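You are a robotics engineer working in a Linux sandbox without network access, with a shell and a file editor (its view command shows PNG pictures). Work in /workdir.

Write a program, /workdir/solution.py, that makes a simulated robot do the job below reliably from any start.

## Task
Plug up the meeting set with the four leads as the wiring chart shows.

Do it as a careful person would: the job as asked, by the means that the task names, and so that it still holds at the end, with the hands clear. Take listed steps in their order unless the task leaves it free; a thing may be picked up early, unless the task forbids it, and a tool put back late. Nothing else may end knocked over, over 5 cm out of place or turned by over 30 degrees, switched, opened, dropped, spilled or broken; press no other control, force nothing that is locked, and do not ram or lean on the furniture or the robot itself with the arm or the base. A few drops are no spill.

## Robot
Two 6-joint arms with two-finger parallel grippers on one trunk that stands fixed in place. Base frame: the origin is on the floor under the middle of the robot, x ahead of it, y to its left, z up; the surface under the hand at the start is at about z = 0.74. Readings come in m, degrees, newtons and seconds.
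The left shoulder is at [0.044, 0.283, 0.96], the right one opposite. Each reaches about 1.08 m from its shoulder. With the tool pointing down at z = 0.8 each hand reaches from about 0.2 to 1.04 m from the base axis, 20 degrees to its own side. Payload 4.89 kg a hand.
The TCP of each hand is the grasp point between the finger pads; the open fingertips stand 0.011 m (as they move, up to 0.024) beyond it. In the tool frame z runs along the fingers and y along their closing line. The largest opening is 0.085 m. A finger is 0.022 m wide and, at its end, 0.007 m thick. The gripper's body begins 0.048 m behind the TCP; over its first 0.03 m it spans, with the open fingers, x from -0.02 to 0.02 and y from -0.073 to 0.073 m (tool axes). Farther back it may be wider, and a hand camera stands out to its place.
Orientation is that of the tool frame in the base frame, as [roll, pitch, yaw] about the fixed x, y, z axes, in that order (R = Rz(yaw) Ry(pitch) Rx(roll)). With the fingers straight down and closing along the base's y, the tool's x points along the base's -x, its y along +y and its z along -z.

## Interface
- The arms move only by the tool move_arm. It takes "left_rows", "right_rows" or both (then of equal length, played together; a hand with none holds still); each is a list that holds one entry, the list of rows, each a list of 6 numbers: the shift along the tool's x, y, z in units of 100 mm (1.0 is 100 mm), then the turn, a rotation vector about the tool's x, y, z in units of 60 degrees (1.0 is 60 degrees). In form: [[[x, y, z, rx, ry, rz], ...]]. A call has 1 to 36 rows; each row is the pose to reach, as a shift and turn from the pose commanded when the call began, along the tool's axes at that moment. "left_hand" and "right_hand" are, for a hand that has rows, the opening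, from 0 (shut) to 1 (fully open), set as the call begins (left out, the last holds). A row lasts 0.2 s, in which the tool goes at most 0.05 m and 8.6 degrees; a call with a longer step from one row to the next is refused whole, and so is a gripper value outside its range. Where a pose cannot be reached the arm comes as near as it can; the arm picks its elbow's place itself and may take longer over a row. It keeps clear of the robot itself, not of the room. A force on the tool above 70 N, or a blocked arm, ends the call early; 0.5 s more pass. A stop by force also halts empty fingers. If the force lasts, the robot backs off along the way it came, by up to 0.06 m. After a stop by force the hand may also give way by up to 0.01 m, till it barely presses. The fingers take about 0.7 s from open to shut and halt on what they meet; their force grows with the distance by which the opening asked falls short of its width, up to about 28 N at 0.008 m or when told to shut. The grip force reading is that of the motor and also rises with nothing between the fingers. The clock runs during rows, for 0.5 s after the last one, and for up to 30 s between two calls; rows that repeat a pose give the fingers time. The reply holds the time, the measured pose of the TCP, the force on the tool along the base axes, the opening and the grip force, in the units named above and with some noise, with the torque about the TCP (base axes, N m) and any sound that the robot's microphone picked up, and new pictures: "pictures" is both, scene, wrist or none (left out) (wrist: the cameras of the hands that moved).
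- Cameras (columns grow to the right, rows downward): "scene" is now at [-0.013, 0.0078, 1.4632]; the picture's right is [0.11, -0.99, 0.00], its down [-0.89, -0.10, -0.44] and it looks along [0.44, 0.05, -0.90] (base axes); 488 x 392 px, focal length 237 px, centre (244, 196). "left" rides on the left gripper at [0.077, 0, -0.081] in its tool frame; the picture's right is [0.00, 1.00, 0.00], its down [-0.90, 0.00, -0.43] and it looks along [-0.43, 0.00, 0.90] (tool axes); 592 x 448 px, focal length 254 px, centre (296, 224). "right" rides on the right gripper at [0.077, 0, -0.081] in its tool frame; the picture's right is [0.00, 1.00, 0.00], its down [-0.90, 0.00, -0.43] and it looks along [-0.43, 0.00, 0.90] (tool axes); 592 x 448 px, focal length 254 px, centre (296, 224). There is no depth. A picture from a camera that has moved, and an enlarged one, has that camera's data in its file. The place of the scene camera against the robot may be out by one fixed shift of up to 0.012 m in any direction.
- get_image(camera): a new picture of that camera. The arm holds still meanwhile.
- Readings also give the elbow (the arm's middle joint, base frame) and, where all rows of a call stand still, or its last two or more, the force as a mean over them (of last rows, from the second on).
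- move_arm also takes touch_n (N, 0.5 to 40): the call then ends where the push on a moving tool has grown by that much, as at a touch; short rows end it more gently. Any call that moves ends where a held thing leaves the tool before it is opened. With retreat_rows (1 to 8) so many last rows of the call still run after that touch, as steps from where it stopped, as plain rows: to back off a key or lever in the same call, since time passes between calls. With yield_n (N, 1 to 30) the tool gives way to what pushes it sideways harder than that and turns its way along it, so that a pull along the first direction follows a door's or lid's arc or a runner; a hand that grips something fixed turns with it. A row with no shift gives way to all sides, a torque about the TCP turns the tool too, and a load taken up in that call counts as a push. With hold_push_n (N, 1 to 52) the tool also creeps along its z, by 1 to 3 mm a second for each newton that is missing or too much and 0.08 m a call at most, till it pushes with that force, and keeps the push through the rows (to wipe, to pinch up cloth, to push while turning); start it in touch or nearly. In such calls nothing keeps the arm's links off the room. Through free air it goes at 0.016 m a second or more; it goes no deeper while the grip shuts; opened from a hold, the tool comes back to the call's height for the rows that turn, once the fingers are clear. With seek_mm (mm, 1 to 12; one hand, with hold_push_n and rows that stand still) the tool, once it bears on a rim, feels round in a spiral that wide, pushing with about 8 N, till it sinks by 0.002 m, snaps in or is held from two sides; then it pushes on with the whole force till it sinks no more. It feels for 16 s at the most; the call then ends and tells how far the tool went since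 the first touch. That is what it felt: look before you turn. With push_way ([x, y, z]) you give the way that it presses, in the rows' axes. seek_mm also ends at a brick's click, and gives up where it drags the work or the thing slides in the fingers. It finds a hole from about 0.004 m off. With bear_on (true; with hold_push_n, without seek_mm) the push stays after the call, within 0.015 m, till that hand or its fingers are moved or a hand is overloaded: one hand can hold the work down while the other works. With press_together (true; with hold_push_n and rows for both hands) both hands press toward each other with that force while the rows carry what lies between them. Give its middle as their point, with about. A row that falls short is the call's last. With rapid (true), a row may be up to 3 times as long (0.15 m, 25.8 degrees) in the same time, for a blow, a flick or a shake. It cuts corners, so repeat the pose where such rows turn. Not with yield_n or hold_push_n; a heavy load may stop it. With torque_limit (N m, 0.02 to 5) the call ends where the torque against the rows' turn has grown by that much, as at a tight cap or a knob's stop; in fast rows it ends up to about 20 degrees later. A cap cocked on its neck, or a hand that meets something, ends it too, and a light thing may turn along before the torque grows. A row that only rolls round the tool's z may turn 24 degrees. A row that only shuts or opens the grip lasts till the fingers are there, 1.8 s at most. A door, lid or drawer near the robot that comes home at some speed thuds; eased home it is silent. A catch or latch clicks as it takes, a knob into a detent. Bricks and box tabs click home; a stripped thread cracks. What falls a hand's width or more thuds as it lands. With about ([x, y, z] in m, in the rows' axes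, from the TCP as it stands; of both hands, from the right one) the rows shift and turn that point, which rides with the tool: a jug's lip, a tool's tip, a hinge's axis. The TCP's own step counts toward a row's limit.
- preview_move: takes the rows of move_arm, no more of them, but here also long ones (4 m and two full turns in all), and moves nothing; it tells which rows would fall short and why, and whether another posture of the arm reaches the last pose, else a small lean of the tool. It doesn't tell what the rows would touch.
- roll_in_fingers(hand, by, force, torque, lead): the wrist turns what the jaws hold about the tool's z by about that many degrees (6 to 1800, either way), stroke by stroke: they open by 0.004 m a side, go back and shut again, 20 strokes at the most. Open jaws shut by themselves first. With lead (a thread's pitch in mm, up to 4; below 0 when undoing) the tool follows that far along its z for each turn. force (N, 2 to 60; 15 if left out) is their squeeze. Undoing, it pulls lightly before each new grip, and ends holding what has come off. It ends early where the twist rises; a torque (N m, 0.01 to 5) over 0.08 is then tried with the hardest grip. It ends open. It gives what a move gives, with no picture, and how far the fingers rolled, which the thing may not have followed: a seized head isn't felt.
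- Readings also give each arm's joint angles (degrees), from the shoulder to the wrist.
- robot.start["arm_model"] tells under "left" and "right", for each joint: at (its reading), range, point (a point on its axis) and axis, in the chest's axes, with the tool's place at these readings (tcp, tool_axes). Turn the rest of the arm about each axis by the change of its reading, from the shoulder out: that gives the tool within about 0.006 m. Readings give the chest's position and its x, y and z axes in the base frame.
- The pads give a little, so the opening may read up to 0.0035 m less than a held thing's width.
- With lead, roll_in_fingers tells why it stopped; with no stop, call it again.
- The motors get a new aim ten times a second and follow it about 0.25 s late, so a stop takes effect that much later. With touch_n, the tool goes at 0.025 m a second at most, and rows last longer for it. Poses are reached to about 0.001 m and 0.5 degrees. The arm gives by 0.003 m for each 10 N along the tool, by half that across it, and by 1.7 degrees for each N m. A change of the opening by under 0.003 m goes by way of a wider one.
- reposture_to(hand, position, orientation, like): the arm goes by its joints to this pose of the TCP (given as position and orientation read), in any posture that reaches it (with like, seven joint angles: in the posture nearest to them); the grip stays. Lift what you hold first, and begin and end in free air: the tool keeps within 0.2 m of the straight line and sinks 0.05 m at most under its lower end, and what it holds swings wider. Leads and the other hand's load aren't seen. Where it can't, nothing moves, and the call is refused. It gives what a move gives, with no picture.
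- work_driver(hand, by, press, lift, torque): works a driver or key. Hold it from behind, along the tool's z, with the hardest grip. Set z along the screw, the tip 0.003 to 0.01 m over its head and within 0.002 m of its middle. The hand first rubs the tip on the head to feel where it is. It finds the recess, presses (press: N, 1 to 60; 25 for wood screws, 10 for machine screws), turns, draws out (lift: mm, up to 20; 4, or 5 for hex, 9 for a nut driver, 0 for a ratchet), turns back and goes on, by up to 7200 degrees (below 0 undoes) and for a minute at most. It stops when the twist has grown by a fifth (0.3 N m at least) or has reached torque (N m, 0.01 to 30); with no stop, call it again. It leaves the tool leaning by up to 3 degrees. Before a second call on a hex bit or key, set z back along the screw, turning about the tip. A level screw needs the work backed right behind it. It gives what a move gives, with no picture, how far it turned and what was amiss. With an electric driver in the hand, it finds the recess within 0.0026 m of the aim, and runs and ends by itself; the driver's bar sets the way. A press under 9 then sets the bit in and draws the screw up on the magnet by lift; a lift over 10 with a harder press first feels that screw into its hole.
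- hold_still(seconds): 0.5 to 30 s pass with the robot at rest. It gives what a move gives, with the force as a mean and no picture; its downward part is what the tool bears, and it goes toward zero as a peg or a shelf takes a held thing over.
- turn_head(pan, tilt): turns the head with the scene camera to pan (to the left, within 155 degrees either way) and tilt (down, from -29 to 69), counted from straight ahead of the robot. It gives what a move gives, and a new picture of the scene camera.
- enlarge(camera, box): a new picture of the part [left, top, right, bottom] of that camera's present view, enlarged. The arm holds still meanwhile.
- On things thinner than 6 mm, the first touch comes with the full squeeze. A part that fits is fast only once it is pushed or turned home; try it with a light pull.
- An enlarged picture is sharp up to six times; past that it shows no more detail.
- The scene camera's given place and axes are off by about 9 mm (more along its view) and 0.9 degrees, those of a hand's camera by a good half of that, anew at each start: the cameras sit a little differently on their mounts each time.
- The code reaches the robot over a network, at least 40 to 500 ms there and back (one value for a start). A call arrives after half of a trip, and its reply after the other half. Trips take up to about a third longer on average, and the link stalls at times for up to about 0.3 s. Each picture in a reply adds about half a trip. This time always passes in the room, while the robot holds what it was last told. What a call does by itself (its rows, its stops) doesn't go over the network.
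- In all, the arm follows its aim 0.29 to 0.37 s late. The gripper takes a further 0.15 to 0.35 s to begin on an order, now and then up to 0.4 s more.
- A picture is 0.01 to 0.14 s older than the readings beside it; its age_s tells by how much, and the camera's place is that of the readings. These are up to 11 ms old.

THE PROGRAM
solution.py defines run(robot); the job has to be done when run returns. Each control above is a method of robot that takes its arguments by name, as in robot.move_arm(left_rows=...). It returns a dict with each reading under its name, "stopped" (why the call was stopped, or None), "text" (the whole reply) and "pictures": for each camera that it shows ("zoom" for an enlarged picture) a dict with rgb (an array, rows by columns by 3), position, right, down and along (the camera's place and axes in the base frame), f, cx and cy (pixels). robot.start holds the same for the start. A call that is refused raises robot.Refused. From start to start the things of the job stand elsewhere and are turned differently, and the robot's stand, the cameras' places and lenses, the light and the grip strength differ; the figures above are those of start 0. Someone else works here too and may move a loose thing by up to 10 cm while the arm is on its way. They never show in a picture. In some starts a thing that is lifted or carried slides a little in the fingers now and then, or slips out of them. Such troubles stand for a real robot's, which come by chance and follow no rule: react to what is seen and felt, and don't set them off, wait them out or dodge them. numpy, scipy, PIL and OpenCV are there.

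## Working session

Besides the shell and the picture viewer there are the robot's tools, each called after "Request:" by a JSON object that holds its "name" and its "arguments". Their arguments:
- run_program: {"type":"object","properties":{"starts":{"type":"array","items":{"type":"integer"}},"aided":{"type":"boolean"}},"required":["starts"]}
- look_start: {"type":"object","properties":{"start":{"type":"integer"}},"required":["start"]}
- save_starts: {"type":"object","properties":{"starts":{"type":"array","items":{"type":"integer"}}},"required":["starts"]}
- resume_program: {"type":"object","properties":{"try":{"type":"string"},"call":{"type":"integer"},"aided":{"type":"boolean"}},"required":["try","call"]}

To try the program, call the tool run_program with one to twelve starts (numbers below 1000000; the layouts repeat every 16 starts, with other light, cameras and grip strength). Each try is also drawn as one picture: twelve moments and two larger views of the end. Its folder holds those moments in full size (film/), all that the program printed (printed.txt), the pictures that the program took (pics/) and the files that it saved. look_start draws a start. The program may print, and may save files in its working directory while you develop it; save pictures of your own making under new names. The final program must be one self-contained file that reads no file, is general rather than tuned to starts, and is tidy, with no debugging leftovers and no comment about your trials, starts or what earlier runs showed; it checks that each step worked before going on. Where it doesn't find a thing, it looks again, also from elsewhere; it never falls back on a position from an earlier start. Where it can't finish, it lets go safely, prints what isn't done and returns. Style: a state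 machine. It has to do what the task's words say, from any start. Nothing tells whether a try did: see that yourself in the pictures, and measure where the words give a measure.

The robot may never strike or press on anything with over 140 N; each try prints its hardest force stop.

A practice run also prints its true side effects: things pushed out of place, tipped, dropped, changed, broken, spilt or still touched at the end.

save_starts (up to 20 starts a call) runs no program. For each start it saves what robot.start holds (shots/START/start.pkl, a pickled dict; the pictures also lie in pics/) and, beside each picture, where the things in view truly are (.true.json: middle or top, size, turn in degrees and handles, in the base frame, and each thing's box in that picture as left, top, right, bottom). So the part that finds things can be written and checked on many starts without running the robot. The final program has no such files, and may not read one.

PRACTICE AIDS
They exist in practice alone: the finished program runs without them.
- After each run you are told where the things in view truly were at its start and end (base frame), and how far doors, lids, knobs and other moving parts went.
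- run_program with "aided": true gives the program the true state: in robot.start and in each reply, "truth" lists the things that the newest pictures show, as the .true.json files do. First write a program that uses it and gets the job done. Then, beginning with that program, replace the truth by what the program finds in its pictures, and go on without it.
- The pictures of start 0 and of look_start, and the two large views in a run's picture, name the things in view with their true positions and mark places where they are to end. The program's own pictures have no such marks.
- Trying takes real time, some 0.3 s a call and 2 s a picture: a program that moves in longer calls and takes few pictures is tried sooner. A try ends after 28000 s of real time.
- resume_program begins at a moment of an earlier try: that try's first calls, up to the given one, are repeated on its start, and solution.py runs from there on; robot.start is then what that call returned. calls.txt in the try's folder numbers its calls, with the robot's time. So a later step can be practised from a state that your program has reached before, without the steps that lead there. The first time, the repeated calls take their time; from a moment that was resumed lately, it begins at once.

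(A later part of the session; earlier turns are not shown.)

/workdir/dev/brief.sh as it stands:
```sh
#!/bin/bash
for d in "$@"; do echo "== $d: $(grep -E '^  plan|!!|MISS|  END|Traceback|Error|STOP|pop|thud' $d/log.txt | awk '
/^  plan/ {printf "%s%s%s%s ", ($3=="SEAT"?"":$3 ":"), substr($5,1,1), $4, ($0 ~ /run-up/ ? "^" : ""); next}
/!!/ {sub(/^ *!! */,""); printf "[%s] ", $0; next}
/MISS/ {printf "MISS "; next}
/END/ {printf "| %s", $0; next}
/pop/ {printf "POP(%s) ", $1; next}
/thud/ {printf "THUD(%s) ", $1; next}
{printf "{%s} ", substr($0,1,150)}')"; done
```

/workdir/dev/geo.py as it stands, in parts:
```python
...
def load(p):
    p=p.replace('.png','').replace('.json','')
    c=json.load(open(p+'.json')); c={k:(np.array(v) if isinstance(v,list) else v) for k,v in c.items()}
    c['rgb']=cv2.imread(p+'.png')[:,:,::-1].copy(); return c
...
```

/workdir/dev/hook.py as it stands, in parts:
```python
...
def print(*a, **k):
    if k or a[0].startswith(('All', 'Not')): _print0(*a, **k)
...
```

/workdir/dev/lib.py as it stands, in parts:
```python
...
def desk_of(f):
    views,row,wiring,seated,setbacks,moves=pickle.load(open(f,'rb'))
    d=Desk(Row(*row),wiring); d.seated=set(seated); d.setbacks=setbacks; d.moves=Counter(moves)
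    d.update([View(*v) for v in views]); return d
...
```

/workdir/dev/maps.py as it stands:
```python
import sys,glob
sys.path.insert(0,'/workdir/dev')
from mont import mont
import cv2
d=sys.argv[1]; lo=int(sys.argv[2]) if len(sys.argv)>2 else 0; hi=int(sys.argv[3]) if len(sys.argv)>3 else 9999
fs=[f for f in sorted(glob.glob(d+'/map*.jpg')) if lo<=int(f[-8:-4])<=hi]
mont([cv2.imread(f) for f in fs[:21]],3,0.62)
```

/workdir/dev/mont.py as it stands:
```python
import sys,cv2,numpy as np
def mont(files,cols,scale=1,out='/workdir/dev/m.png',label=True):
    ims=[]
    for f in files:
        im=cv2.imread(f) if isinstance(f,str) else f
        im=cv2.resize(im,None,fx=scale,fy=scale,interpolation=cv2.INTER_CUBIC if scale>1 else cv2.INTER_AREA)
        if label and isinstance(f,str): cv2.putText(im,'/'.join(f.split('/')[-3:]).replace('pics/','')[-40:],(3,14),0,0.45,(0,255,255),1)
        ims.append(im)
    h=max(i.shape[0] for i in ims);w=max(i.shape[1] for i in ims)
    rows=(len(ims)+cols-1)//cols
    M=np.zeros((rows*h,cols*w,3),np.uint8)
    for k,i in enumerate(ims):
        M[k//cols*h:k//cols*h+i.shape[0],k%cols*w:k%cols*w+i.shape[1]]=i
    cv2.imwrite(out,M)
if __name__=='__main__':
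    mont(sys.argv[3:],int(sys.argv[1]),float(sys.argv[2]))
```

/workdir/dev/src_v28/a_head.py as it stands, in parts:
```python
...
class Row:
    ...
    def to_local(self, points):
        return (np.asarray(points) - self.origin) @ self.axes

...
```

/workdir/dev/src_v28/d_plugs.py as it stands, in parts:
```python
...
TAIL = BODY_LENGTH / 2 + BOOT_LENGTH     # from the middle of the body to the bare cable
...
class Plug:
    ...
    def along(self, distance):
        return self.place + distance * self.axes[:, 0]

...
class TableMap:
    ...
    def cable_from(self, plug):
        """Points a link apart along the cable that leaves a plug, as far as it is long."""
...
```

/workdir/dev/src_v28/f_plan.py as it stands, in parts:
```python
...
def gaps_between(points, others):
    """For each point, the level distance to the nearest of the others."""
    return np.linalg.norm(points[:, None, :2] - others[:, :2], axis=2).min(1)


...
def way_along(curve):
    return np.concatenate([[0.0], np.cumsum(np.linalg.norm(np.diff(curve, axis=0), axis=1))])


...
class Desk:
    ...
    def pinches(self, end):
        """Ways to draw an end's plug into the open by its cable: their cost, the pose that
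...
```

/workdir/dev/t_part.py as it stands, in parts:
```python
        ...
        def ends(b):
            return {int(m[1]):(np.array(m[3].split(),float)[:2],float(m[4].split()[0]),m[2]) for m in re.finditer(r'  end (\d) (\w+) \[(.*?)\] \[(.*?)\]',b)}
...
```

View /workdir/dev/m.png

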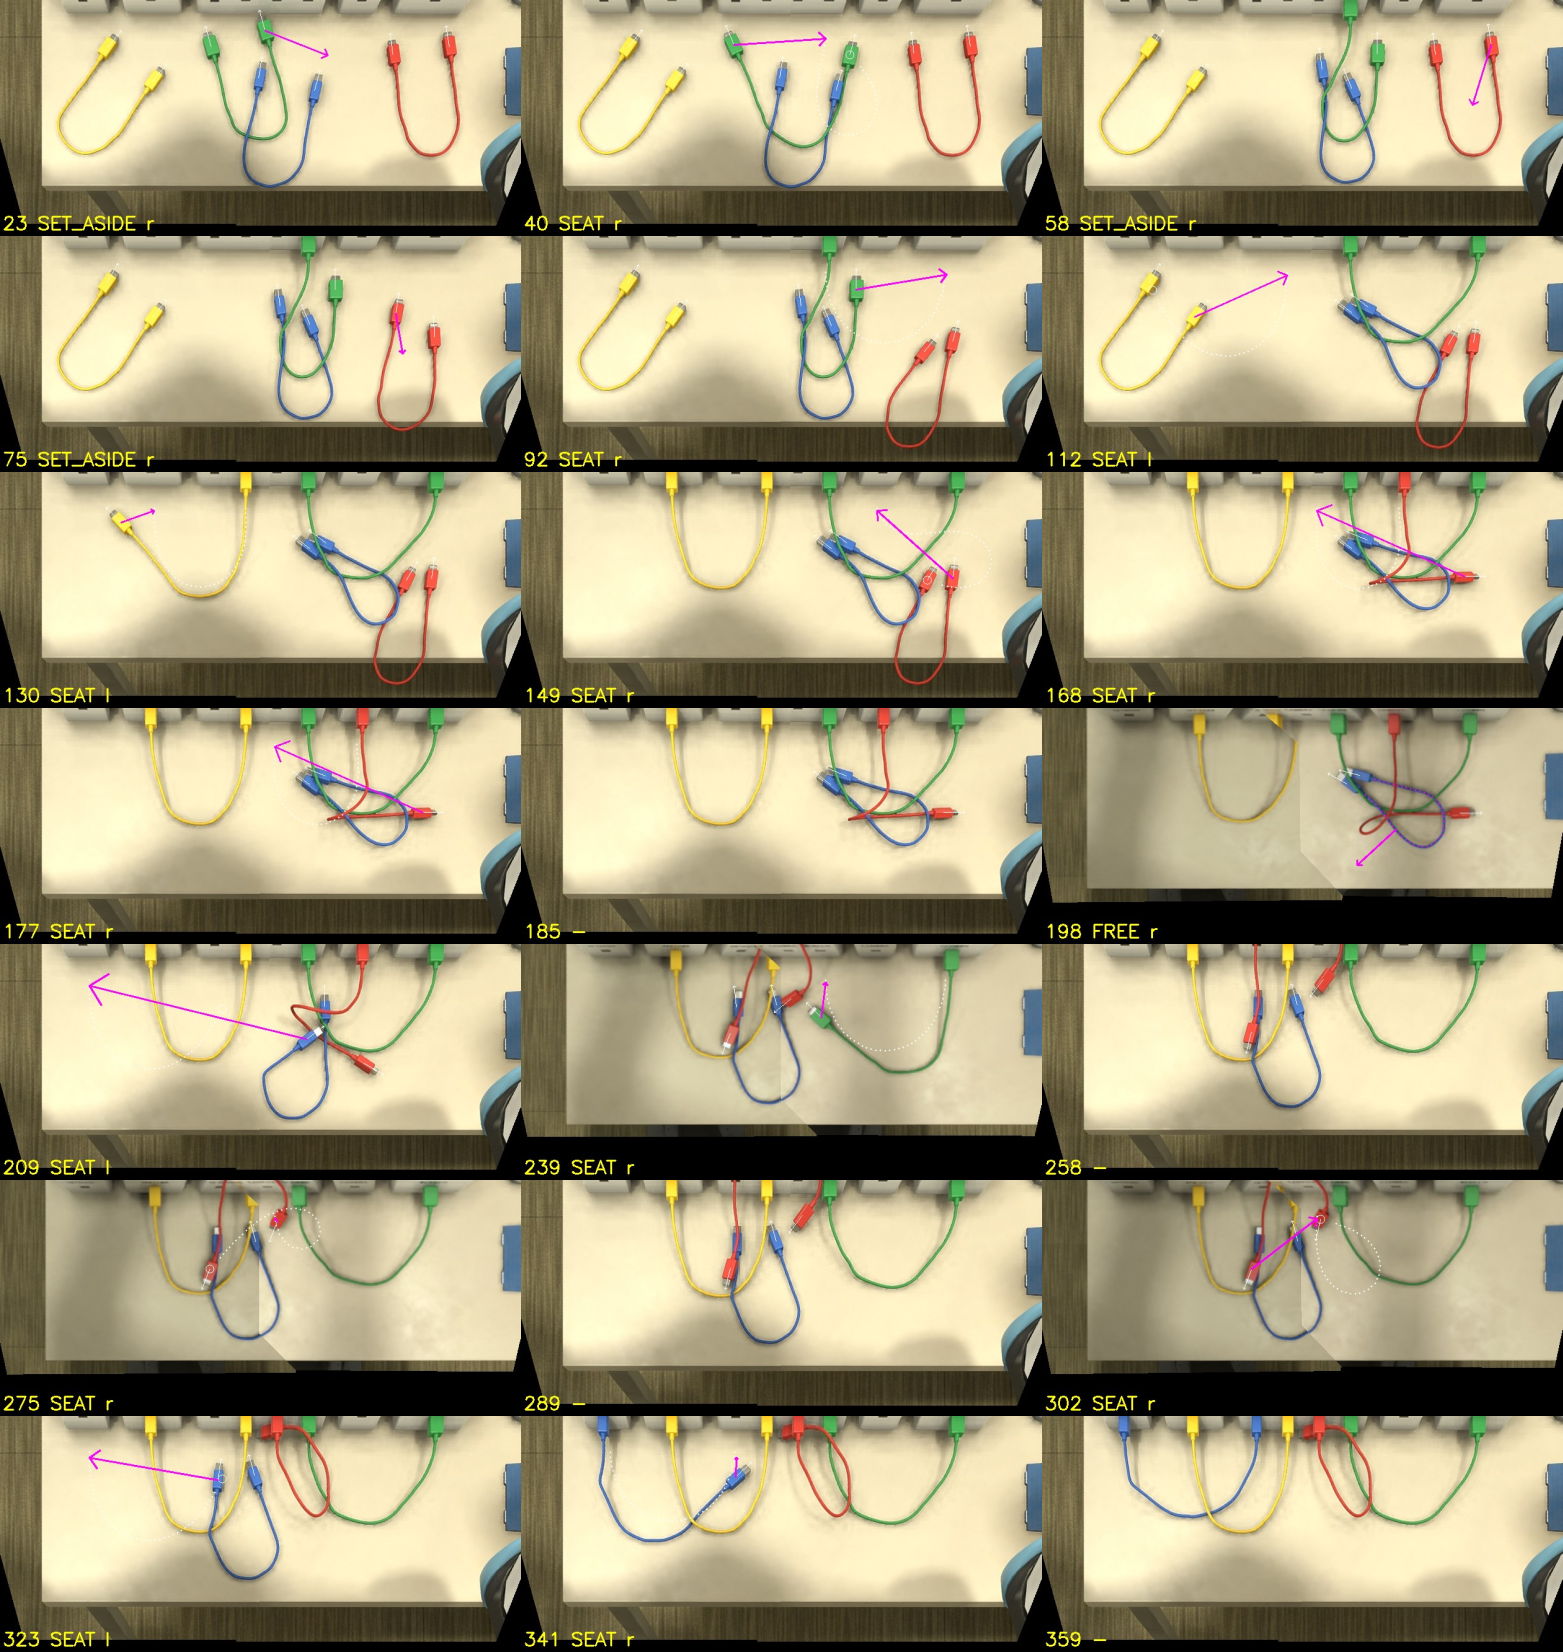

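```bash
cd /workdir && ls runs | tr '\n' ' '; echo; dev/brief.sh runs/01[56]_* runs/02[0-7]_* | cut -c1-420
```

```text
002_start1 003_start0 004_start0 005_start0 006_start0 007_start0 008_start0 009_start16 009_start17 009_start18 009_start19 010_start20 010_start21 010_start22 010_start23 010_start24 010_start25 010_start26 010_start27 010_start28 010_start29 010_start30 010_start31 011_start0 011_start3 011_start4 012_start3 013_start3 014_start0 014_start3 014_start4 014_start9 015_start0 015_start1 015_start2 015_start3 015_start4 015_start5 015_start6 015_start7 016_start10 016_start11 016_start12 016_start13 016_start14 016_start15 016_start8 016_start9 017_start14 017_start8 017_start9 018_start10 019_start10 020_start10 021_start10 022_start16 022_start17 022_start18 022_start19 022_start20 022_start21 022_start22 022_start23 024_start23 025_start18 026_start23 027_start24 027_start25 027_start26 027_start27 027_start28 027_start29 027_start30 027_start31 028_start40 028_start41 028_start42 028_start43 028_start44 028_start45 028_start46 028_start47 
== runs/015_start0: b0 MISS MISS MISS MISS [push the plug does not go home] y3 {    #75 t185.9 l n16 [-97.7 119.5  53.5] [179.8, 14.8, -177.8] F[-0.1  0.2 -0.4] w0.0 g23  | STOP stopped in row 9 (left hand): the held thing left th} [carry stopped in row 9 (left hand): the held thing left the tool; the commanded pose is now the measured one] g7 g5 r4 r6 b2 y3 b0 FREE:y1 y1 |   END [0, 1, 2, 3, 4, 5, 6, 7] rounds 11 tr
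== runs/015_start1: SET_ASIDE:y1 b0 b2 g7 g5 y3 y1 r4 r6 |   END [0, 1, 2, 3, 4, 5, 6, 7] rounds 9 troubles 0 calls 197 t 396
== runs/015_start2: SET_ASIDE:y1 b0 b2 y3 y1 r4 r6 g7 g5 |   END [0, 1, 2, 3, 4, 5, 6, 7] rounds 9 troubles 0 calls 196 t 378
== runs/015_start3: SET_ASIDE:y1 b0 b2 y3 y1 g7 g5 r4 r6 |   END [0, 1, 2, 3, 4, 5, 6, 7] rounds 9 troubles 0 calls 203 t 362
== runs/015_start4: b0 SET_ASIDE:y3 b2 y3 y1 r4 r6 g7 g5 |   END [0, 1, 2, 3, 4, 5, 6, 7] rounds 9 troubles 0 calls 193 t 355
== runs/015_start5: SET_ASIDE:g5 r4 r6 y3 b2 b0 g7 g5 [inspect another lead is in the fingers' way] FREE:y1 y1 g5 |   END [0, 1, 2, 3, 4, 5, 6, 7] rounds 11 troubles 1 calls 252 t 497
== runs/015_start6: y3 y1 SET_ASIDE:g5 r4 r6 g7 g5 b2 b0 [inspect the plug lies on its side] b0 |   END [0, 1, 2, 3, 4, 5, 6, 7] rounds 10 troubles 1 calls 234 t 467
== runs/015_start7: SET_ASIDE:b2 y3 y1 b0 g7 g5 r4 b2 [inspect another lead is in the fingers' way] FREE:r6 r6 FREE:b2 b2 |   END [0, 1, 2, 3, 4, 5, 6, 7] rounds 12 troubles 1 calls 245 t 465
== runs/016_start10: b0 b2 y3 {    #69 t172.8 r n17 [-109.5  160.1   52.3] [-179.9, 16.1, -158.2] F[-0.3  0.2 -0.3] w0.0 g18  | STOP stopped in row 8 (right hand): the held thing le} [carry stopped in row 8 (right hand): the held thing left the tool; the commanded pose is now the measured one] g7 g5 r4 r6 y3 y1 |   END [0, 1, 2, 3, 4, 5, 6, 7] rounds 9 troubles 1 calls 194 t 437
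== runs/016_start11: SET_ASIDE:y1 b0 b2 r4 r6 y3 y1 g7 g5 |   END [0, 1, 2, 3, 4, 5, 6, 7] rounds 9 troubles 0 calls 201 t 410
== runs/016_start12: b0 b2 y3 [grasp something is under a finger] SET_ASIDE:r6 [inspect the plug cannot be taken as it lies] SET_ASIDE:r6 [inspect the plug cannot be taken as it lies] g7 g5 y3 y1 FREE:r6 [survey the arm fell short] r4 r6 |   END [0, 1, 2, 3, 4, 5, 6, 7] rounds 12 troubles 4 calls 247 t 468
== runs/016_start13: SET_ASIDE:y1 b0 MISS MISS MISS MISS [push the plug does not go home] b2 MISS MISS MISS MISS [push the plug does not go home] y3 y1 g5 r4 g7 r6 b2 MISS MISS MISS MISS [push the plug does not go home] b2 MISS MISS MISS MISS [push the plug does not go home] b2 b0 {    #371 t701.2 l n15 [-68.9 211.9  49.5] [-179.8, 13.9, -175.5] F[-0.3  0.   0.4] w0.0 g24  | STOP stopped in row 9 (left hand): the hel
== runs/016_start14: b0 b2 r4 r6 g7 g5 y1 y3 [grasp something is under a finger] y3 |   END [0, 1, 2, 3, 4, 5, 6, 7] rounds 9 troubles 1 calls 215 t 403
== runs/016_start15: b0 b2 g7 g5 y1 y3 r4 r6 |   END [0, 1, 2, 3, 4, 5, 6, 7] rounds 8 troubles 0 calls 204 t 440
== runs/016_start8: b0 b2 r4 r6 g5 [inspect another lead is in the fingers' way] y3 y1 g5 [inspect the plug does not show clearly] g5 [inspect the plug does not show clearly] g5 [inspect the plug does not show clearly] g5 [inspect another lead is in the fingers' way] FREE:g5 g7 [inspect the plug lies on its side] FREE:g5 THUD(#314) [choose no loose end can be taken] [choose no loose end can be taken] [choose no loose
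== runs/016_start9: g7 g5 SET_ASIDE:y1 b0 [inspect the plug does not show clearly] b0 b2 y3 y1 r4 FREE:r6 r6 |   END [0, 1, 2, 3, 4, 5, 6, 7] rounds 11 troubles 1 calls 232 t 523
== runs/020_start10: y3 POP(#30) b2 |   END [0, 3] rounds 100 troubles 0 calls 36 t 215
== runs/021_start10: y3 g5 |   END [0, 3] rounds 100 troubles 0 calls 48 t 240
== runs/022_start16: b0 y3^ y1 g7 g5 r4 r6 b2^ |   END [0, 1, 2, 3, 4, 5, 6, 7] rounds 8 troubles 0 calls 192 t 375
== runs/022_start17: g7 SET_ASIDE:y1 b0 b2 g5 y3^ y1 r4 r6 |   END [0, 1, 2, 3, 4, 5, 6, 7] rounds 9 troubles 0 calls 198 t 427
== runs/022_start18: SET_ASIDE:y1 b0 b2 y3^ y1 {    #106 t214.8 l n16 [-82.8 220.6  60.6] [-179.6, 14.7, -141.7] F[-1.  -0.6  0.2] w0.1 g21  | STOP stopped in row 8 (left hand): the held thing left } [carry stopped in row 8 (left hand): the held thing left the tool; the commanded pose is now the measured one] g7 r4^ g5 y1 FREE:r6 POP(#206) r6 g7 |   END [0, 1, 2, 3, 4, 5, 6, 7] rounds 12 troubles 1 calls 264 t 486
== runs/022_start19: b0 y3^ y1 g5 r4 g7 b2 r6^ [inspect another lead is in the fingers' way] FREE:r6 [choose no loose end can be taken] FREE:N6 r6^ {    #252 t540.5 r n19 [ -86.2 -208.6   61.4] [179.8, 15.6, 140.6] F[-0.2  0.1  0.3] w0.0 g20  | STOP stopped in row 11 (right hand): the held thing le} [carry stopped in row 11 (right hand): the held thing left the tool; the commanded pose is now the measured one] r6 |  
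== runs/022_start20: SET_ASIDE:b2 y3 y1 b0 b2 g7 r4^ [grasp something is under a finger] r6 g5 FREE:N4 r4 |   END [0, 1, 2, 3, 4, 5, 6, 7] rounds 11 troubles 1 calls 236 t 540
== runs/022_start21: g5 r4 r6 g7 [inspect the plug cannot be taken as it lies] y3 SET_ASIDE:b0 y1 b0 b2^ g7 [inspect the plug cannot be taken as it lies] FREE:g7 g7 [inspect the plug cannot be taken as it lies] g7 [inspect the plug cannot be taken as it lies] g7 [inspect the plug cannot be taken as it lies] FREE:g7 THUD(#277) g7 |   END [0, 1, 2, 3, 4, 5, 6, 7] rounds 16 troubles 5 calls 306 t 560
== runs/022_start22: y3 b0^ b2 SET_ASIDE:g5 r4 r6 g7 g5 y1 |   END [0, 1, 2, 3, 4, 5, 6, 7] rounds 9 troubles 0 calls 197 t 389
== runs/022_start23: b2 y3 y1 g5 r4 SET_ASIDE:r6 g7 r6 FREE:b0 POP(#189) y1 b0 |   END [0, 1, 2, 3, 4, 5, 6, 7] rounds 11 troubles 0 calls 253 t 489
== runs/024_start23: y1 b0 |   END [0, 1, 2, 3, 4, 5, 6, 7] rounds 2 troubles 0 calls 76 t 603
== runs/025_start18: SET_ASIDE:g5 y1 r6 g5 |   END [0, 1, 2, 3, 4, 5, 6, 7] rounds 4 troubles 0 calls 98 t 531
== runs/026_start23: FREE:b0 b0 |   END [0, 1, 2, 3, 4, 5, 6, 7] rounds 2 troubles 0 calls 54 t 467
== runs/027_start24: SET_ASIDE:r6 SET_ASIDE:y3 b0 b2 r4 r6 g7 [grasp something is under a finger] g5 [grasp something is under a finger] SET_ASIDE:y3 SET_ASIDE:y1 SET_ASIDE:y1 g7 [grasp something is under a finger] g5 [grasp something is under a finger] y1 y3 [grasp something is under a finger] FREE:g7 g7 g5 y3 |   END [0, 1, 2, 3, 4, 5, 6, 7] rounds 19 troubles 5 calls 358 t 699
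== runs/027_start25: SET_ASIDE:b0 SET_ASIDE:g7 SET_ASIDE:b2 y3 b2 y1 r4 r6 b0 g5 [grasp something is under a finger] g5 [grasp something is under a finger] g7 [grasp something is under a finger] g7 [grasp something is under a finger] g7 [grasp something is under a finger] g7 [grasp something is under a finger] g7 [grasp something is under a finger] g5 [grasp something is under a finger] g7 [grasp something is under a
== runs/027_start26: SET_ASIDE:y3 b2 b0 SET_ASIDE:y1 g7 g5 r6 r4 y3 y1 |   END [0, 1, 2, 3, 4, 5, 6, 7] rounds 10 troubles 0 calls 214 t 454
== runs/027_start27: SET_ASIDE:r4 SET_ASIDE:y1 SET_ASIDE:r6 g7 g5 b0 b2 r4 r6^ y3^ y1 |   END [0, 1, 2, 3, 4, 5, 6, 7] rounds 11 troubles 0 calls 238 t 498
== runs/027_start28: SET_ASIDE:y1 SET_ASIDE:y3 g7 b0 b2 y3 y1^ g5 SET_ASIDE:r6 [survey the arm fell short] SET_ASIDE:r6 [survey the arm fell short] r4 r6^ |   END [0, 1, 2, 3, 4, 5, 6, 7] rounds 12 troubles 2 calls 256 t 535
== runs/027_start29: SET_ASIDE:r4 g7 g5 y3 y1 r6 r4 b0 b2 |   END [0, 1, 2, 3, 4, 5, 6, 7] rounds 9 troubles 0 calls 208 t 407
== runs/027_start30: SET_ASIDE:y3 SET_ASIDE:g5 b0 SET_ASIDE:b2 y3 b2 y1^ r4 g5 SET_ASIDE:r6 SET_ASIDE:r6 g7 FREE:r6 r6 |   END [0, 1, 2, 3, 4, 5, 6, 7] rounds 14 troubles 0 calls 285 t 570
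== runs/027_start31: SET_ASIDE:g5 SET_ASIDE:b0 r4 r6 SET_ASIDE:g7^ POP(#108) [lay_down the arm fell short] r4 g5 g7 [inspect the plug cannot be taken as it lies] y3 y1 b2^ b0 g7 [inspect the plug cannot be taken as it lies] g7 [inspect the plug cannot be taken as it lies] FREE:g7 [pinch the fingers did not get the cable alone] g7 [align the plug has moved too far in the fingers] g7 |   END [0, 1, 2, 3, 4, 5, 6, 7] ro
```

```bash
cd /workdir && python3 dev/maps.py runs/028_start43 0 330
```

```text
(no output)
```

View /workdir/dev/m.png

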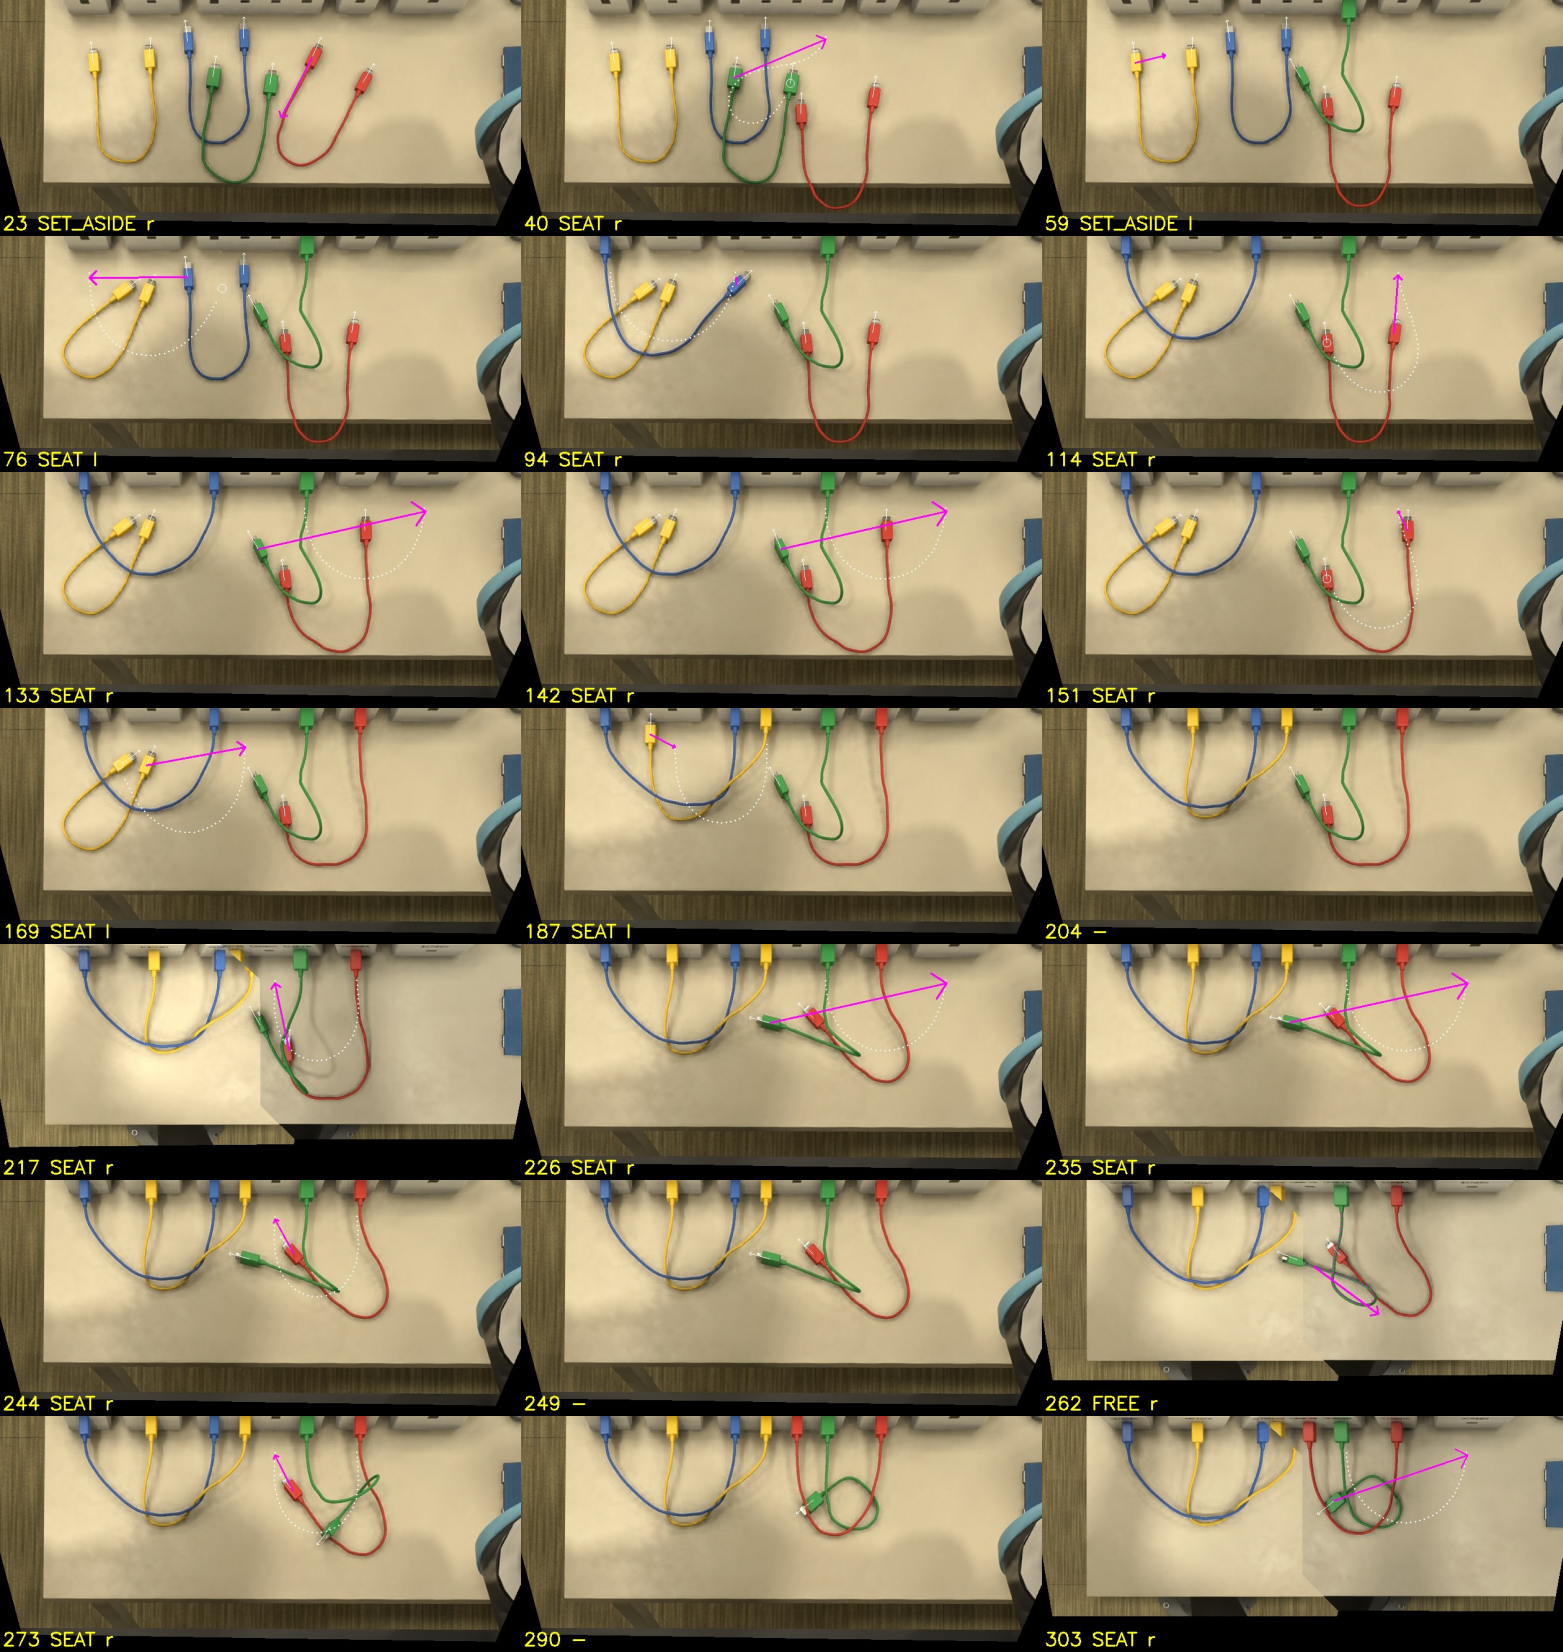

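```bash
cd /workdir && python3 dev/maps.py runs/028_start41 360 440; cp dev/m.png dev/m1.png; python3 dev/maps.py runs/028_start41 520 600; python3 - <<'E'
from PIL import Image
a=Image.open('dev/m1.png');b=Image.open('dev/m.png')
c=Image.new('RGB',(a.width,a.height+b.height));c.paste(a,(0,0));c.paste(b,(0,a.height));c.save('dev/m.png');print(c.size)
E
cat dev/lib.py | head -60; which gcc cc g++ clang; nproc; python3 -c "import numba" ; python3 -c "import mujoco"
```

```text
(1563, 1416)
import sys,glob,time,json,pickle; sys.path.insert(0,'/workdir/dev')
from geo import load
from mont import mont
exec(''.join(open(f).read() for f in sorted(glob.glob('/workdir/src/[a-e]_*.py'))))
np.set_printoptions(suppress=True,linewidth=200,precision=4)
CALS=pickle.load(open('/workdir/dev/cals.pkl','rb'))
DIRS=sorted(glob.glob('/workdir/runs/009_*')+glob.glob('/workdir/runs/010_*'))
def true_plugs(n):
    t=json.load(open('/workdir/shots/%d/pics/000_scene.true.json'%(n%16)))
    t=t if isinstance(t,list) else t.get('things',t)
    return [x for x in t if 'plug' in x['name']]
def overlay(view,plug,scale=1,held=False):
    im=np.ascontiguousarray(view.rgb[:,:,::-1])
    if scale!=1: im=cv2.resize(im,None,fx=scale,fy=scale,interpolation=cv2.INTER_CUBIC)
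    pts,_=outline_of(plug,view,held)
    for u,v in view.project(plug.to_base(pts))*scale: cv2.circle(im,(int(u),int(v)),1,(255,0,255),-1)
    u,v=view.project(plug.along(plug.nose))*scale; cv2.circle(im,(int(u),int(v)),3,(255,255,0),1)
    return im
exec(open('/workdir/src/f_plan.py').read())
import re
def episodes(d):
    """zoom pictures of the hands with the state in which they were taken"""
    fault,rows,wiring=pickle.load(open(d+'/cal.pkl','rb'))
    zs=sorted(glob.glob(d+'/pics/*zoom.png')); out=[]; k=0; state=None; cur=None
    for l in open(d+'/log.txt'):
        if re.match(r'[A-Z_]+ \(t=',l): state=l.split()[0]; cur=None
        m=re.match(r'    #\d+ t\S+ ([lr]) n\d+ \[(.*?)\] \[(.*?)\]',l)
        if m: last=m
        m=re.match(r'    #(\d+) enlarge (\w+)',l)
        if m:
            cur=dict(state=state,file=zs[k],cam=m[2],call=int(m[1]),truth=[],fits=[]); k+=1
            if m[2]!='scene':
                cur['row']=Row(*rows[m[2]]); cur['fault']=fault[m[2]]
                cur['pose']=Pose.from_axes(cur['row'].to_base(np.array(last[2].split(),float)/1000),Rotation.from_euler('xyz',eval(last[3]),degrees=True).as_matrix(),0)
            else: cur['fault']=fault['scene']
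            out.append(cur)
        m=re.match(r'      truth \[(.*?)\] yaw (\S+) tilt (\S+)',l)
        if m and cur: cur['truth'].append((np.array(m[1].split(),float),float(m[2]),float(m[3])))
        m=re.match(r'      fit n=\d (\w+) \[(.*?)\] \[(.*?)\] share (\S+)',l)
        if m and cur: cur['fits'].append((m[1],np.array(m[2].split(),float)/1000,np.array(m[3].split(),float),float(m[4])))
    mean=Row(np.mean([r[0] for r in rows.values()],0),np.mean([r[1] for r in rows.values()]))
    for e in out:
        e['mean']=mean
        e['plugs']=[Plug(c,mean.to_base(p),Rotation.from_euler('ZYX',a,degrees=True).as_matrix()) for c,p,a,_ in e['fits']]
    return out
def view_of(e): return View(load(e['file']),e['fault'])
def desk_of(f):
    views,row,wiring,seated,setbacks,moves=pickle.load(open(f,'rb'))
    d=Desk(Row(*row),wiring); d.seated=set(seated); d.setbacks=setbacks; d.moves=Counter(moves)
    d.update([View(*v) for v in views]); return d
def tint_image(tm):
    im=np.zeros(tm.points.shape[:2]+(3,))
    for c,k in zip(COLOURS,[(255,80,0),(0,255,255),(0,0,255),(0,255,0)]): im+=tm.tints[c][...,None]*k
    return np.ascontiguousarray(np.clip(im,0,255).astype(np.uint8)[::-1,::-1])
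def fits_of(d):
    """every logged fit of a run: state, picture file, fault, guess, fitted plug, truth"""
    txt=open(d+'/log.txt').read()
    cal={m[1]:(Row(np.array(eval('['+m[2]+']')),float(m[3])),np.array(m[4].split(),float)) for m in re.finditer(r'   (left|right) Row\(origin=array\(\[(.*?)\]\), yaw=(\S+)\) \[(.*?)\]',txt)}
    mean=Row(np.mean([r[0].origin for r in cal.values()],0),np.mean([r[0].yaw for r in cal.values()]))
    zs=sorted(glob.glob(d+'/pics/*zoom.png')); k=0; out=[]; state=None; nth=0
2which: no gcc in (/usr/local/sbin:/usr/local/bin:/usr/sbin:/usr/bin:/sbin:/bin)
which: no cc in (/usr/local/sbin:/usr/local/bin:/usr/sbin:/usr/bin:/sbin:/bin)
which: no g++ in (/usr/local/sbin:/usr/local/bin:/usr/sbin:/usr/bin:/sbin:/bin)
which: no clang in (/usr/local/sbin:/usr/local/bin:/usr/sbin:/usr/bin:/sbin:/bin)
Traceback (most recent call last):
  File "<string>", line 1, in <module>
    import numba
ModuleNotFoundError: No module named 'numba'
```

View /workdir/dev/m.png

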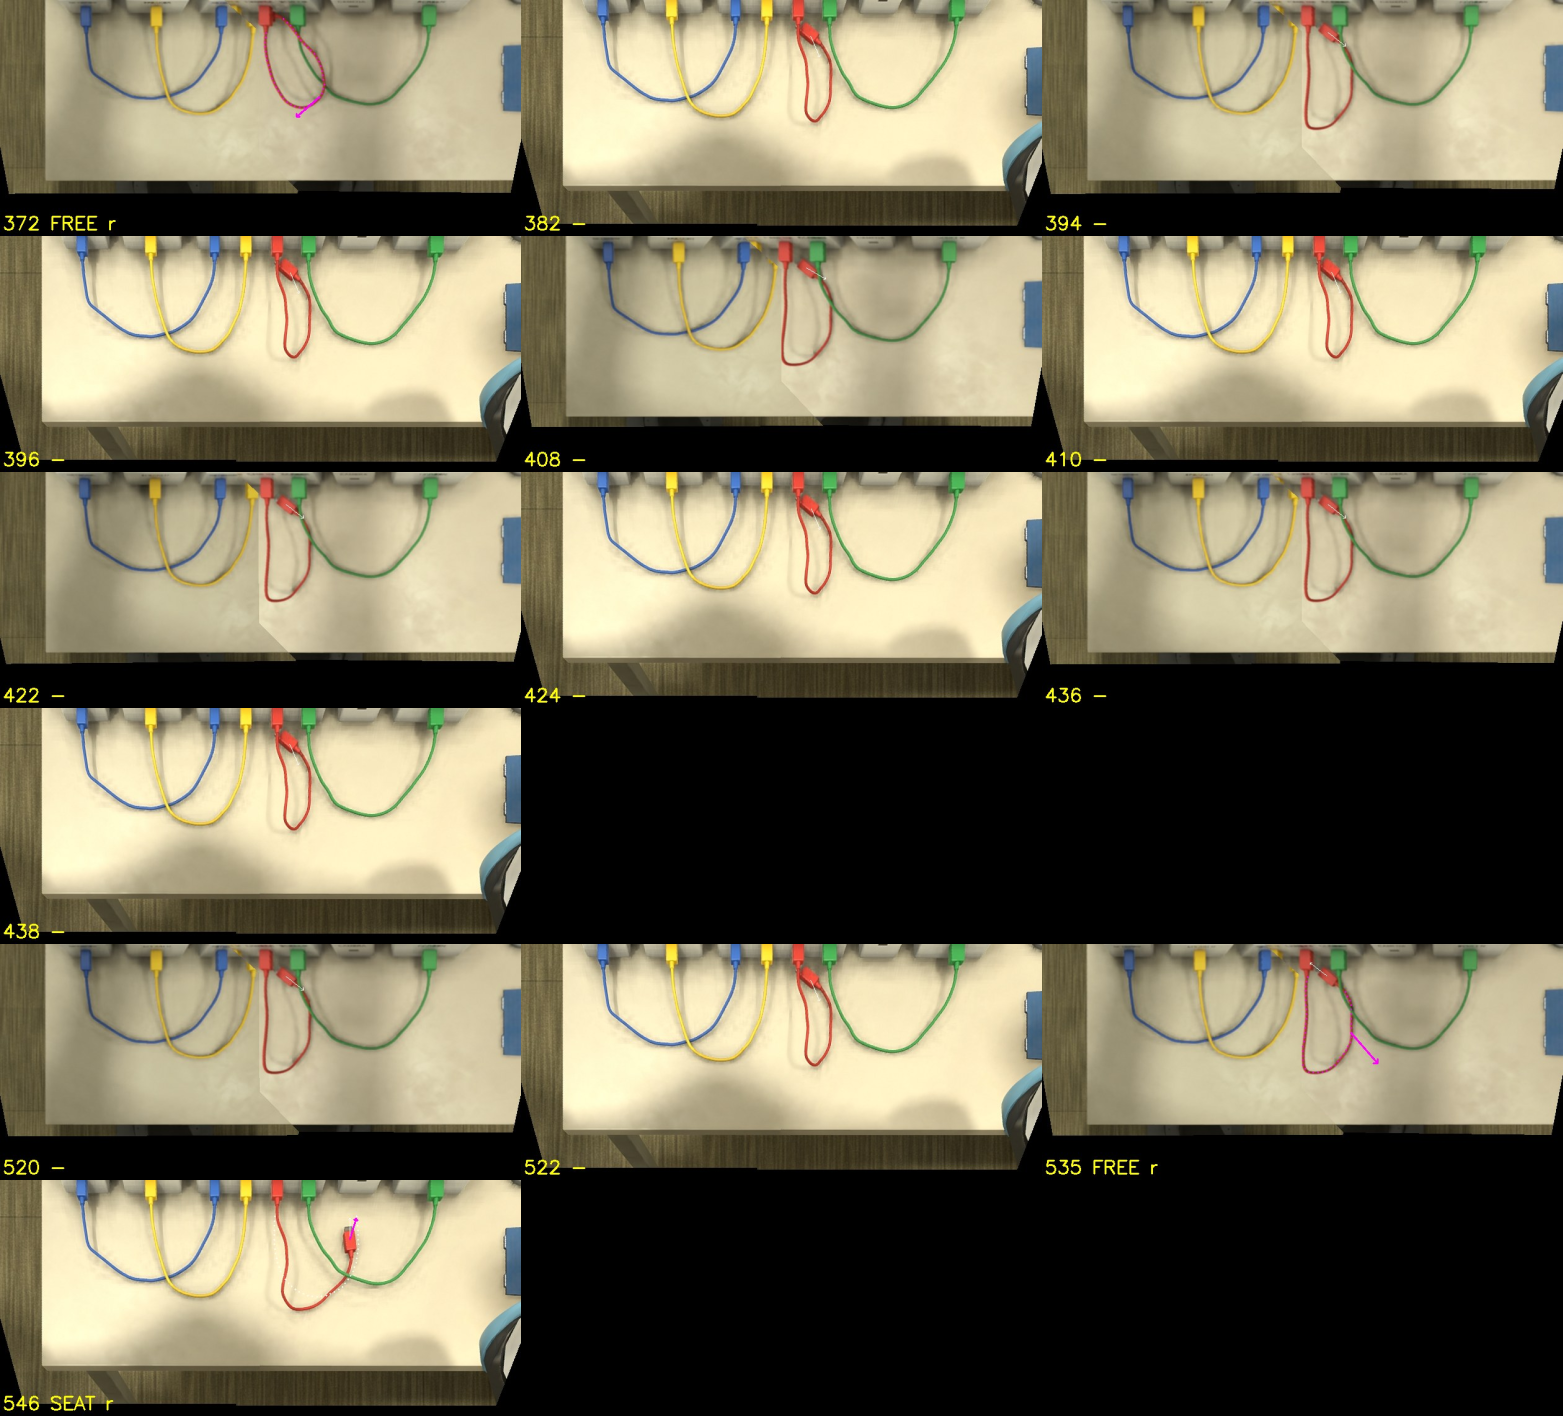

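```bash
cd /workdir && cat > dev/t_x.py <<'E'
exec(open('/workdir/dev/lib.py').read())
for n in (394,408,422,535):
    f=sorted(glob.glob('/workdir/runs/028_start41/desk*.pkl')); f=min(f,key=lambda s:abs(int(s[-8:-4])-n))
    d=desk_of(f); e=d.ends[0]
    cable=d.map.cable_from(e.partner); way=way_along(cable)
    m=gaps_between(cable,e.plug.along(-TAIL)[None])
    print(f[-12:],e.plug.angles,d.row.to_local(e.plug.place),'nearest at',way[m.argmin()],m.min(),len(list(d.pinches(e))))
E
python3 dev/t_x.py; python3 -c "import mujoco; print(mujoco.__version__)"; free -g | head -2
```

```text
desk0394.pkl [-127.5    0.     0. ] [-0.034  -0.043  -0.0265] nearest at 0.0 0.01990420493319651 0
desk0408.pkl [-120.    0.    0.] [-0.033  -0.042  -0.0265] nearest at 0.0 0.017962211013486426 0
desk0422.pkl [-127.5    0.     0. ] [-0.034  -0.043  -0.0265] nearest at 0.0 0.019019382606567915 0
desk0534.pkl [52.5  0.   0. ] [-0.033  -0.041  -0.0265] nearest at 0.32999999999999935 0.014375868048183724 280
3.10.0
               total        used        free      shared  buff/cache   available
Mem:               3           0           3           0           0           3
```

```bash
cd /workdir && ls runs/028_start42/pics | tail -14; ls runs/028_start42/film; grep -n -B3 -A6 "pop" runs/020_start10/log.txt | cut -c1-220 | head -40; cat dev/geo.py; cat start0/pics/000_scene.json; cat shots/0/pics/000_scene.true.json | head -c 900; MUJOCO_GL=egl python3 -c "
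import mujoco
m=mujoco.MjModel.from_xml_string('<mujoco/>'); r=mujoco.Renderer(m)" 2>&1 | tail -1;  MUJOCO_GL=osmesa python3 -c "
import mujoco
m=mujoco.MjModel.from_xml_string('<mujoco/>'); r=mujoco.Renderer(m)" 2>&1 | tail -1
```

```text
230_zoom.json
230_zoom.png
231_zoom.json
231_zoom.png
232_zoom.json
232_zoom.png
233_zoom.json
233_zoom.png
234_zoom.json
234_zoom.png
235_zoom.json
235_zoom.png
236_zoom.json
236_zoom.png
00_0s.png
01_28s.png
02_48s.png
03_72s.png
04_95s.png
05_123s.png
06_153s.png
07_191s.png
08_225s.png
09_285s.png
10_338s.png
11_408s.png
65-PUSH (t=198)
66-    #28 t201.1 r n3 [-37.4  24.8  24.1] [-179.4, 14.8, -179.0] F[-0.3  4.   0.8] w16.9 g23 
67-    #29 t202.6 r n2 [-40.1  23.5  24.3] [-179.0, 14.2, -178.6] F[-0.4  4.2 -0.4] w16.9 g24 
68:    #30 t206.0 r n12 [-20.3  23.8  23.2] [-179.0, 13.4, -178.5] F[ 0.3  3.6 -1.1] w16.9 g22 touch_n=20.00 | heard: snap, pop | touch
69-  HOME 3 yellow misses 0 [ 2.8 -0.2 -1.5]
70-RELEASE (t=206)
71-    #31 t208.3 r n4 [-20.3  23.8  23.1] [-179.0, 13.4, -178.5] F[ 0.2  0.8 -0.1] w26.0 g0 right_hand=0.30
72-    #32 t209.9 r n3 [-24.8  23.6  51.9] [-179.0, 13.5, -178.5] F[-0.1  0.1 -0.4] w26.0 g0 
73-SURVEY (t=210)
74-    #33 t215.4 r n22 [-317.1 -565.8  308.8] [179.9, -0.1, -180.0] F[-0.1 -0.6 -0.3] w26.0 g0 
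import json,cv2,numpy as np
def load(p):
    p=p.replace('.png','').replace('.json','')
    c=json.load(open(p+'.json')); c={k:(np.array(v) if isinstance(v,list) else v) for k,v in c.items()}
    c['rgb']=cv2.imread(p+'.png')[:,:,::-1].copy(); return c
def ray(c,u,v):
    d=c['right']*(u-c['cx'])/c['f']+c['down']*(v-c['cy'])/c['f']+c['along']; return d/np.linalg.norm(d)
def proj(c,P):
    d=np.array(P)-c['position']; z=d@c['along']
    return np.stack([c['cx']+c['f']*(d@c['right'])/z,c['cy']+c['f']*(d@c['down'])/z],-1)
def tri(obs):
    A=np.zeros((3,3));b=np.zeros(3)
    for c,u,v in obs:
        d=ray(c,u,v);M=np.eye(3)-np.outer(d,d);A+=M;b+=M@c['position']
    return np.linalg.solve(A,b)
{"position": [-0.013, 0.0078, 1.4632], "right": [0.1061, -0.9944, 0.0], "down": [-0.8908, -0.095, -0.4443], "along": [0.4418, 0.0471, -0.8959], "f": 237.2, "cx": 244.0, "cy": 196.0, "age_s": 0.043}{"time_s": 0.0, "things": [{"name": "blue lead", "centre": [0.317, 0.065, 0.743], "corners": [[0.262, 0.059, 0.742], [0.399, 0.009, 0.746], [0.391, 0.099, 0.746], [0.267, 0.107, 0.742]], "top_z": 0.746, "box": [222, 182, 258, 220]}, {"name": "blue plug", "centre": [0.415, 0.101, 0.746], "size": [0.015, 0.013, 0.053], "yaw": -85.0, "tilt": 90, "foot_top_z": [0.74, 0.753], "box": [229, 169, 234, 182]}, {"name": "blue plug", "centre": [0.423, 0.011, 0.746], "size": [0.015, 0.013, 0.053], "yaw": -85.0, "tilt": 90, "foot_top_z": [0.74, 0.753], "box": [255, 170, 259, 183]}, {"name": "yellow lead", "centre": [0.237, 0.23, 0.743], "corners": [[0.188, 0.263, 0.742], [0.187, 0.2, 0.742], [0.318, 0.189, 0.745], [0.312, 0.278, 0.745]], "top_z": 0.745, "box": [169, 198, 202, 239]}, {"name": "yellow plug", "centre": [0.335, 0.28, 0.745], "size": [0.017, 0.011, 0.049], "yaw": -87.0, "tilt": 90, "foot_tAttributeError: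 'NoneType' object has no attribute 'eglQueryString'
AttributeError: 'NoneType' object has no attribute 'glGetError'
```

```bash
cd /workdir && python3 - <<'E'
import glob,cv2,json,numpy as np
fs=sorted(glob.glob('runs/028_start41/pics/*.png'))
# the last close look with both hands
import pickle
f=sorted(glob.glob('runs/028_start41/desk*.pkl'))[-2]
views=pickle.load(open(f,'rb'))[0]
print(f,[v[0]['rgb'].shape for v in views], views[0][0]['f'])
a=np.hstack([v[0]['rgb'] for v in views])[:,:,::-1]
b=cv2.imread(sorted(glob.glob('runs/028_start41/film/*.png'))[-1]); print(b.shape)
b=cv2.resize(b,(a.shape[1],int(b.shape[0]*a.shape[1]/b.shape[1])))
cv2.imwrite('dev/m.png',cv2.resize(a,None,fx=1.0,fy=1.0))
E
sed -n 1,64p runs/020_start10/log.txt | grep -E "#(1[5-9]|2[0-9]) " | cut -c1-170; sed -n 1,80p runs/028_start42/calls.txt | tail -5 | cut -c1-300
```

```text
runs/028_start41/desk0534.pkl [(448, 592, 3), (448, 592, 3)] 394.2
(400, 640, 3)
    #15 enlarge right
    #16 t171.9 l n19 [-325.   814.7  311.3] [-180.0, -0.1, -179.7] F[ 0.1 -1.   0.5] w24.0 g0 r n19 [-317.5 -561.8  309.6] [-179.8, -0.1, -179.9] F[-0.1 -1.   1.3] w24.2 
    #17 preview ok
  plan #17 SEAT 3 yellow [-113.   189.   -26.5] [22.5  0.   0. ] right 15.0 yaw 22
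    #18 t182.3 r n25 [-119.5  184.6  159. ] [-179.8, 0.2, -157.5] F[0.4 0.7 0.1] w27.3 g0 right_hand=0.32
    #19 enlarge right
    #20 preview ok
    #21 t186.2 r n6 [-115.1  187.    40.6] [179.9, 13.4, -154.0] F[ 0.6 -0.1  0. ] w27.3 g0 
    #22 enlarge right
    #23 t188.4 r n1 [-118.3  188.2   14.2] [179.9, 16.3, -154.5] F[0.6 0.8 0.3] w27.3 g0 
    #24 t190.4 r n2 [-117.4  187.5   -4.7] [179.9, 16.4, -154.5] F[-0.3 -0.1 -0.5] w27.3 g0 touch_n=7.00
    #25 t192.7 r n4 [-117.4  187.4   -4.5] [179.9, 16.4, -154.0] F[-0.1  0.   0.6] w16.9 g22 right_hand=0.00
    #26 t198.0 r n21 [-54.2  24.   25.9] [-179.7, 14.8, 179.7] F[-0.4  5.2 -0.2] w16.9 g22 
    #27 enlarge right
76 170.6 s enlarge
77 177.7 s preview_move
78 181.6 s move_arm
79 181.7 s enlarge
80 186.4 s move_arm
```

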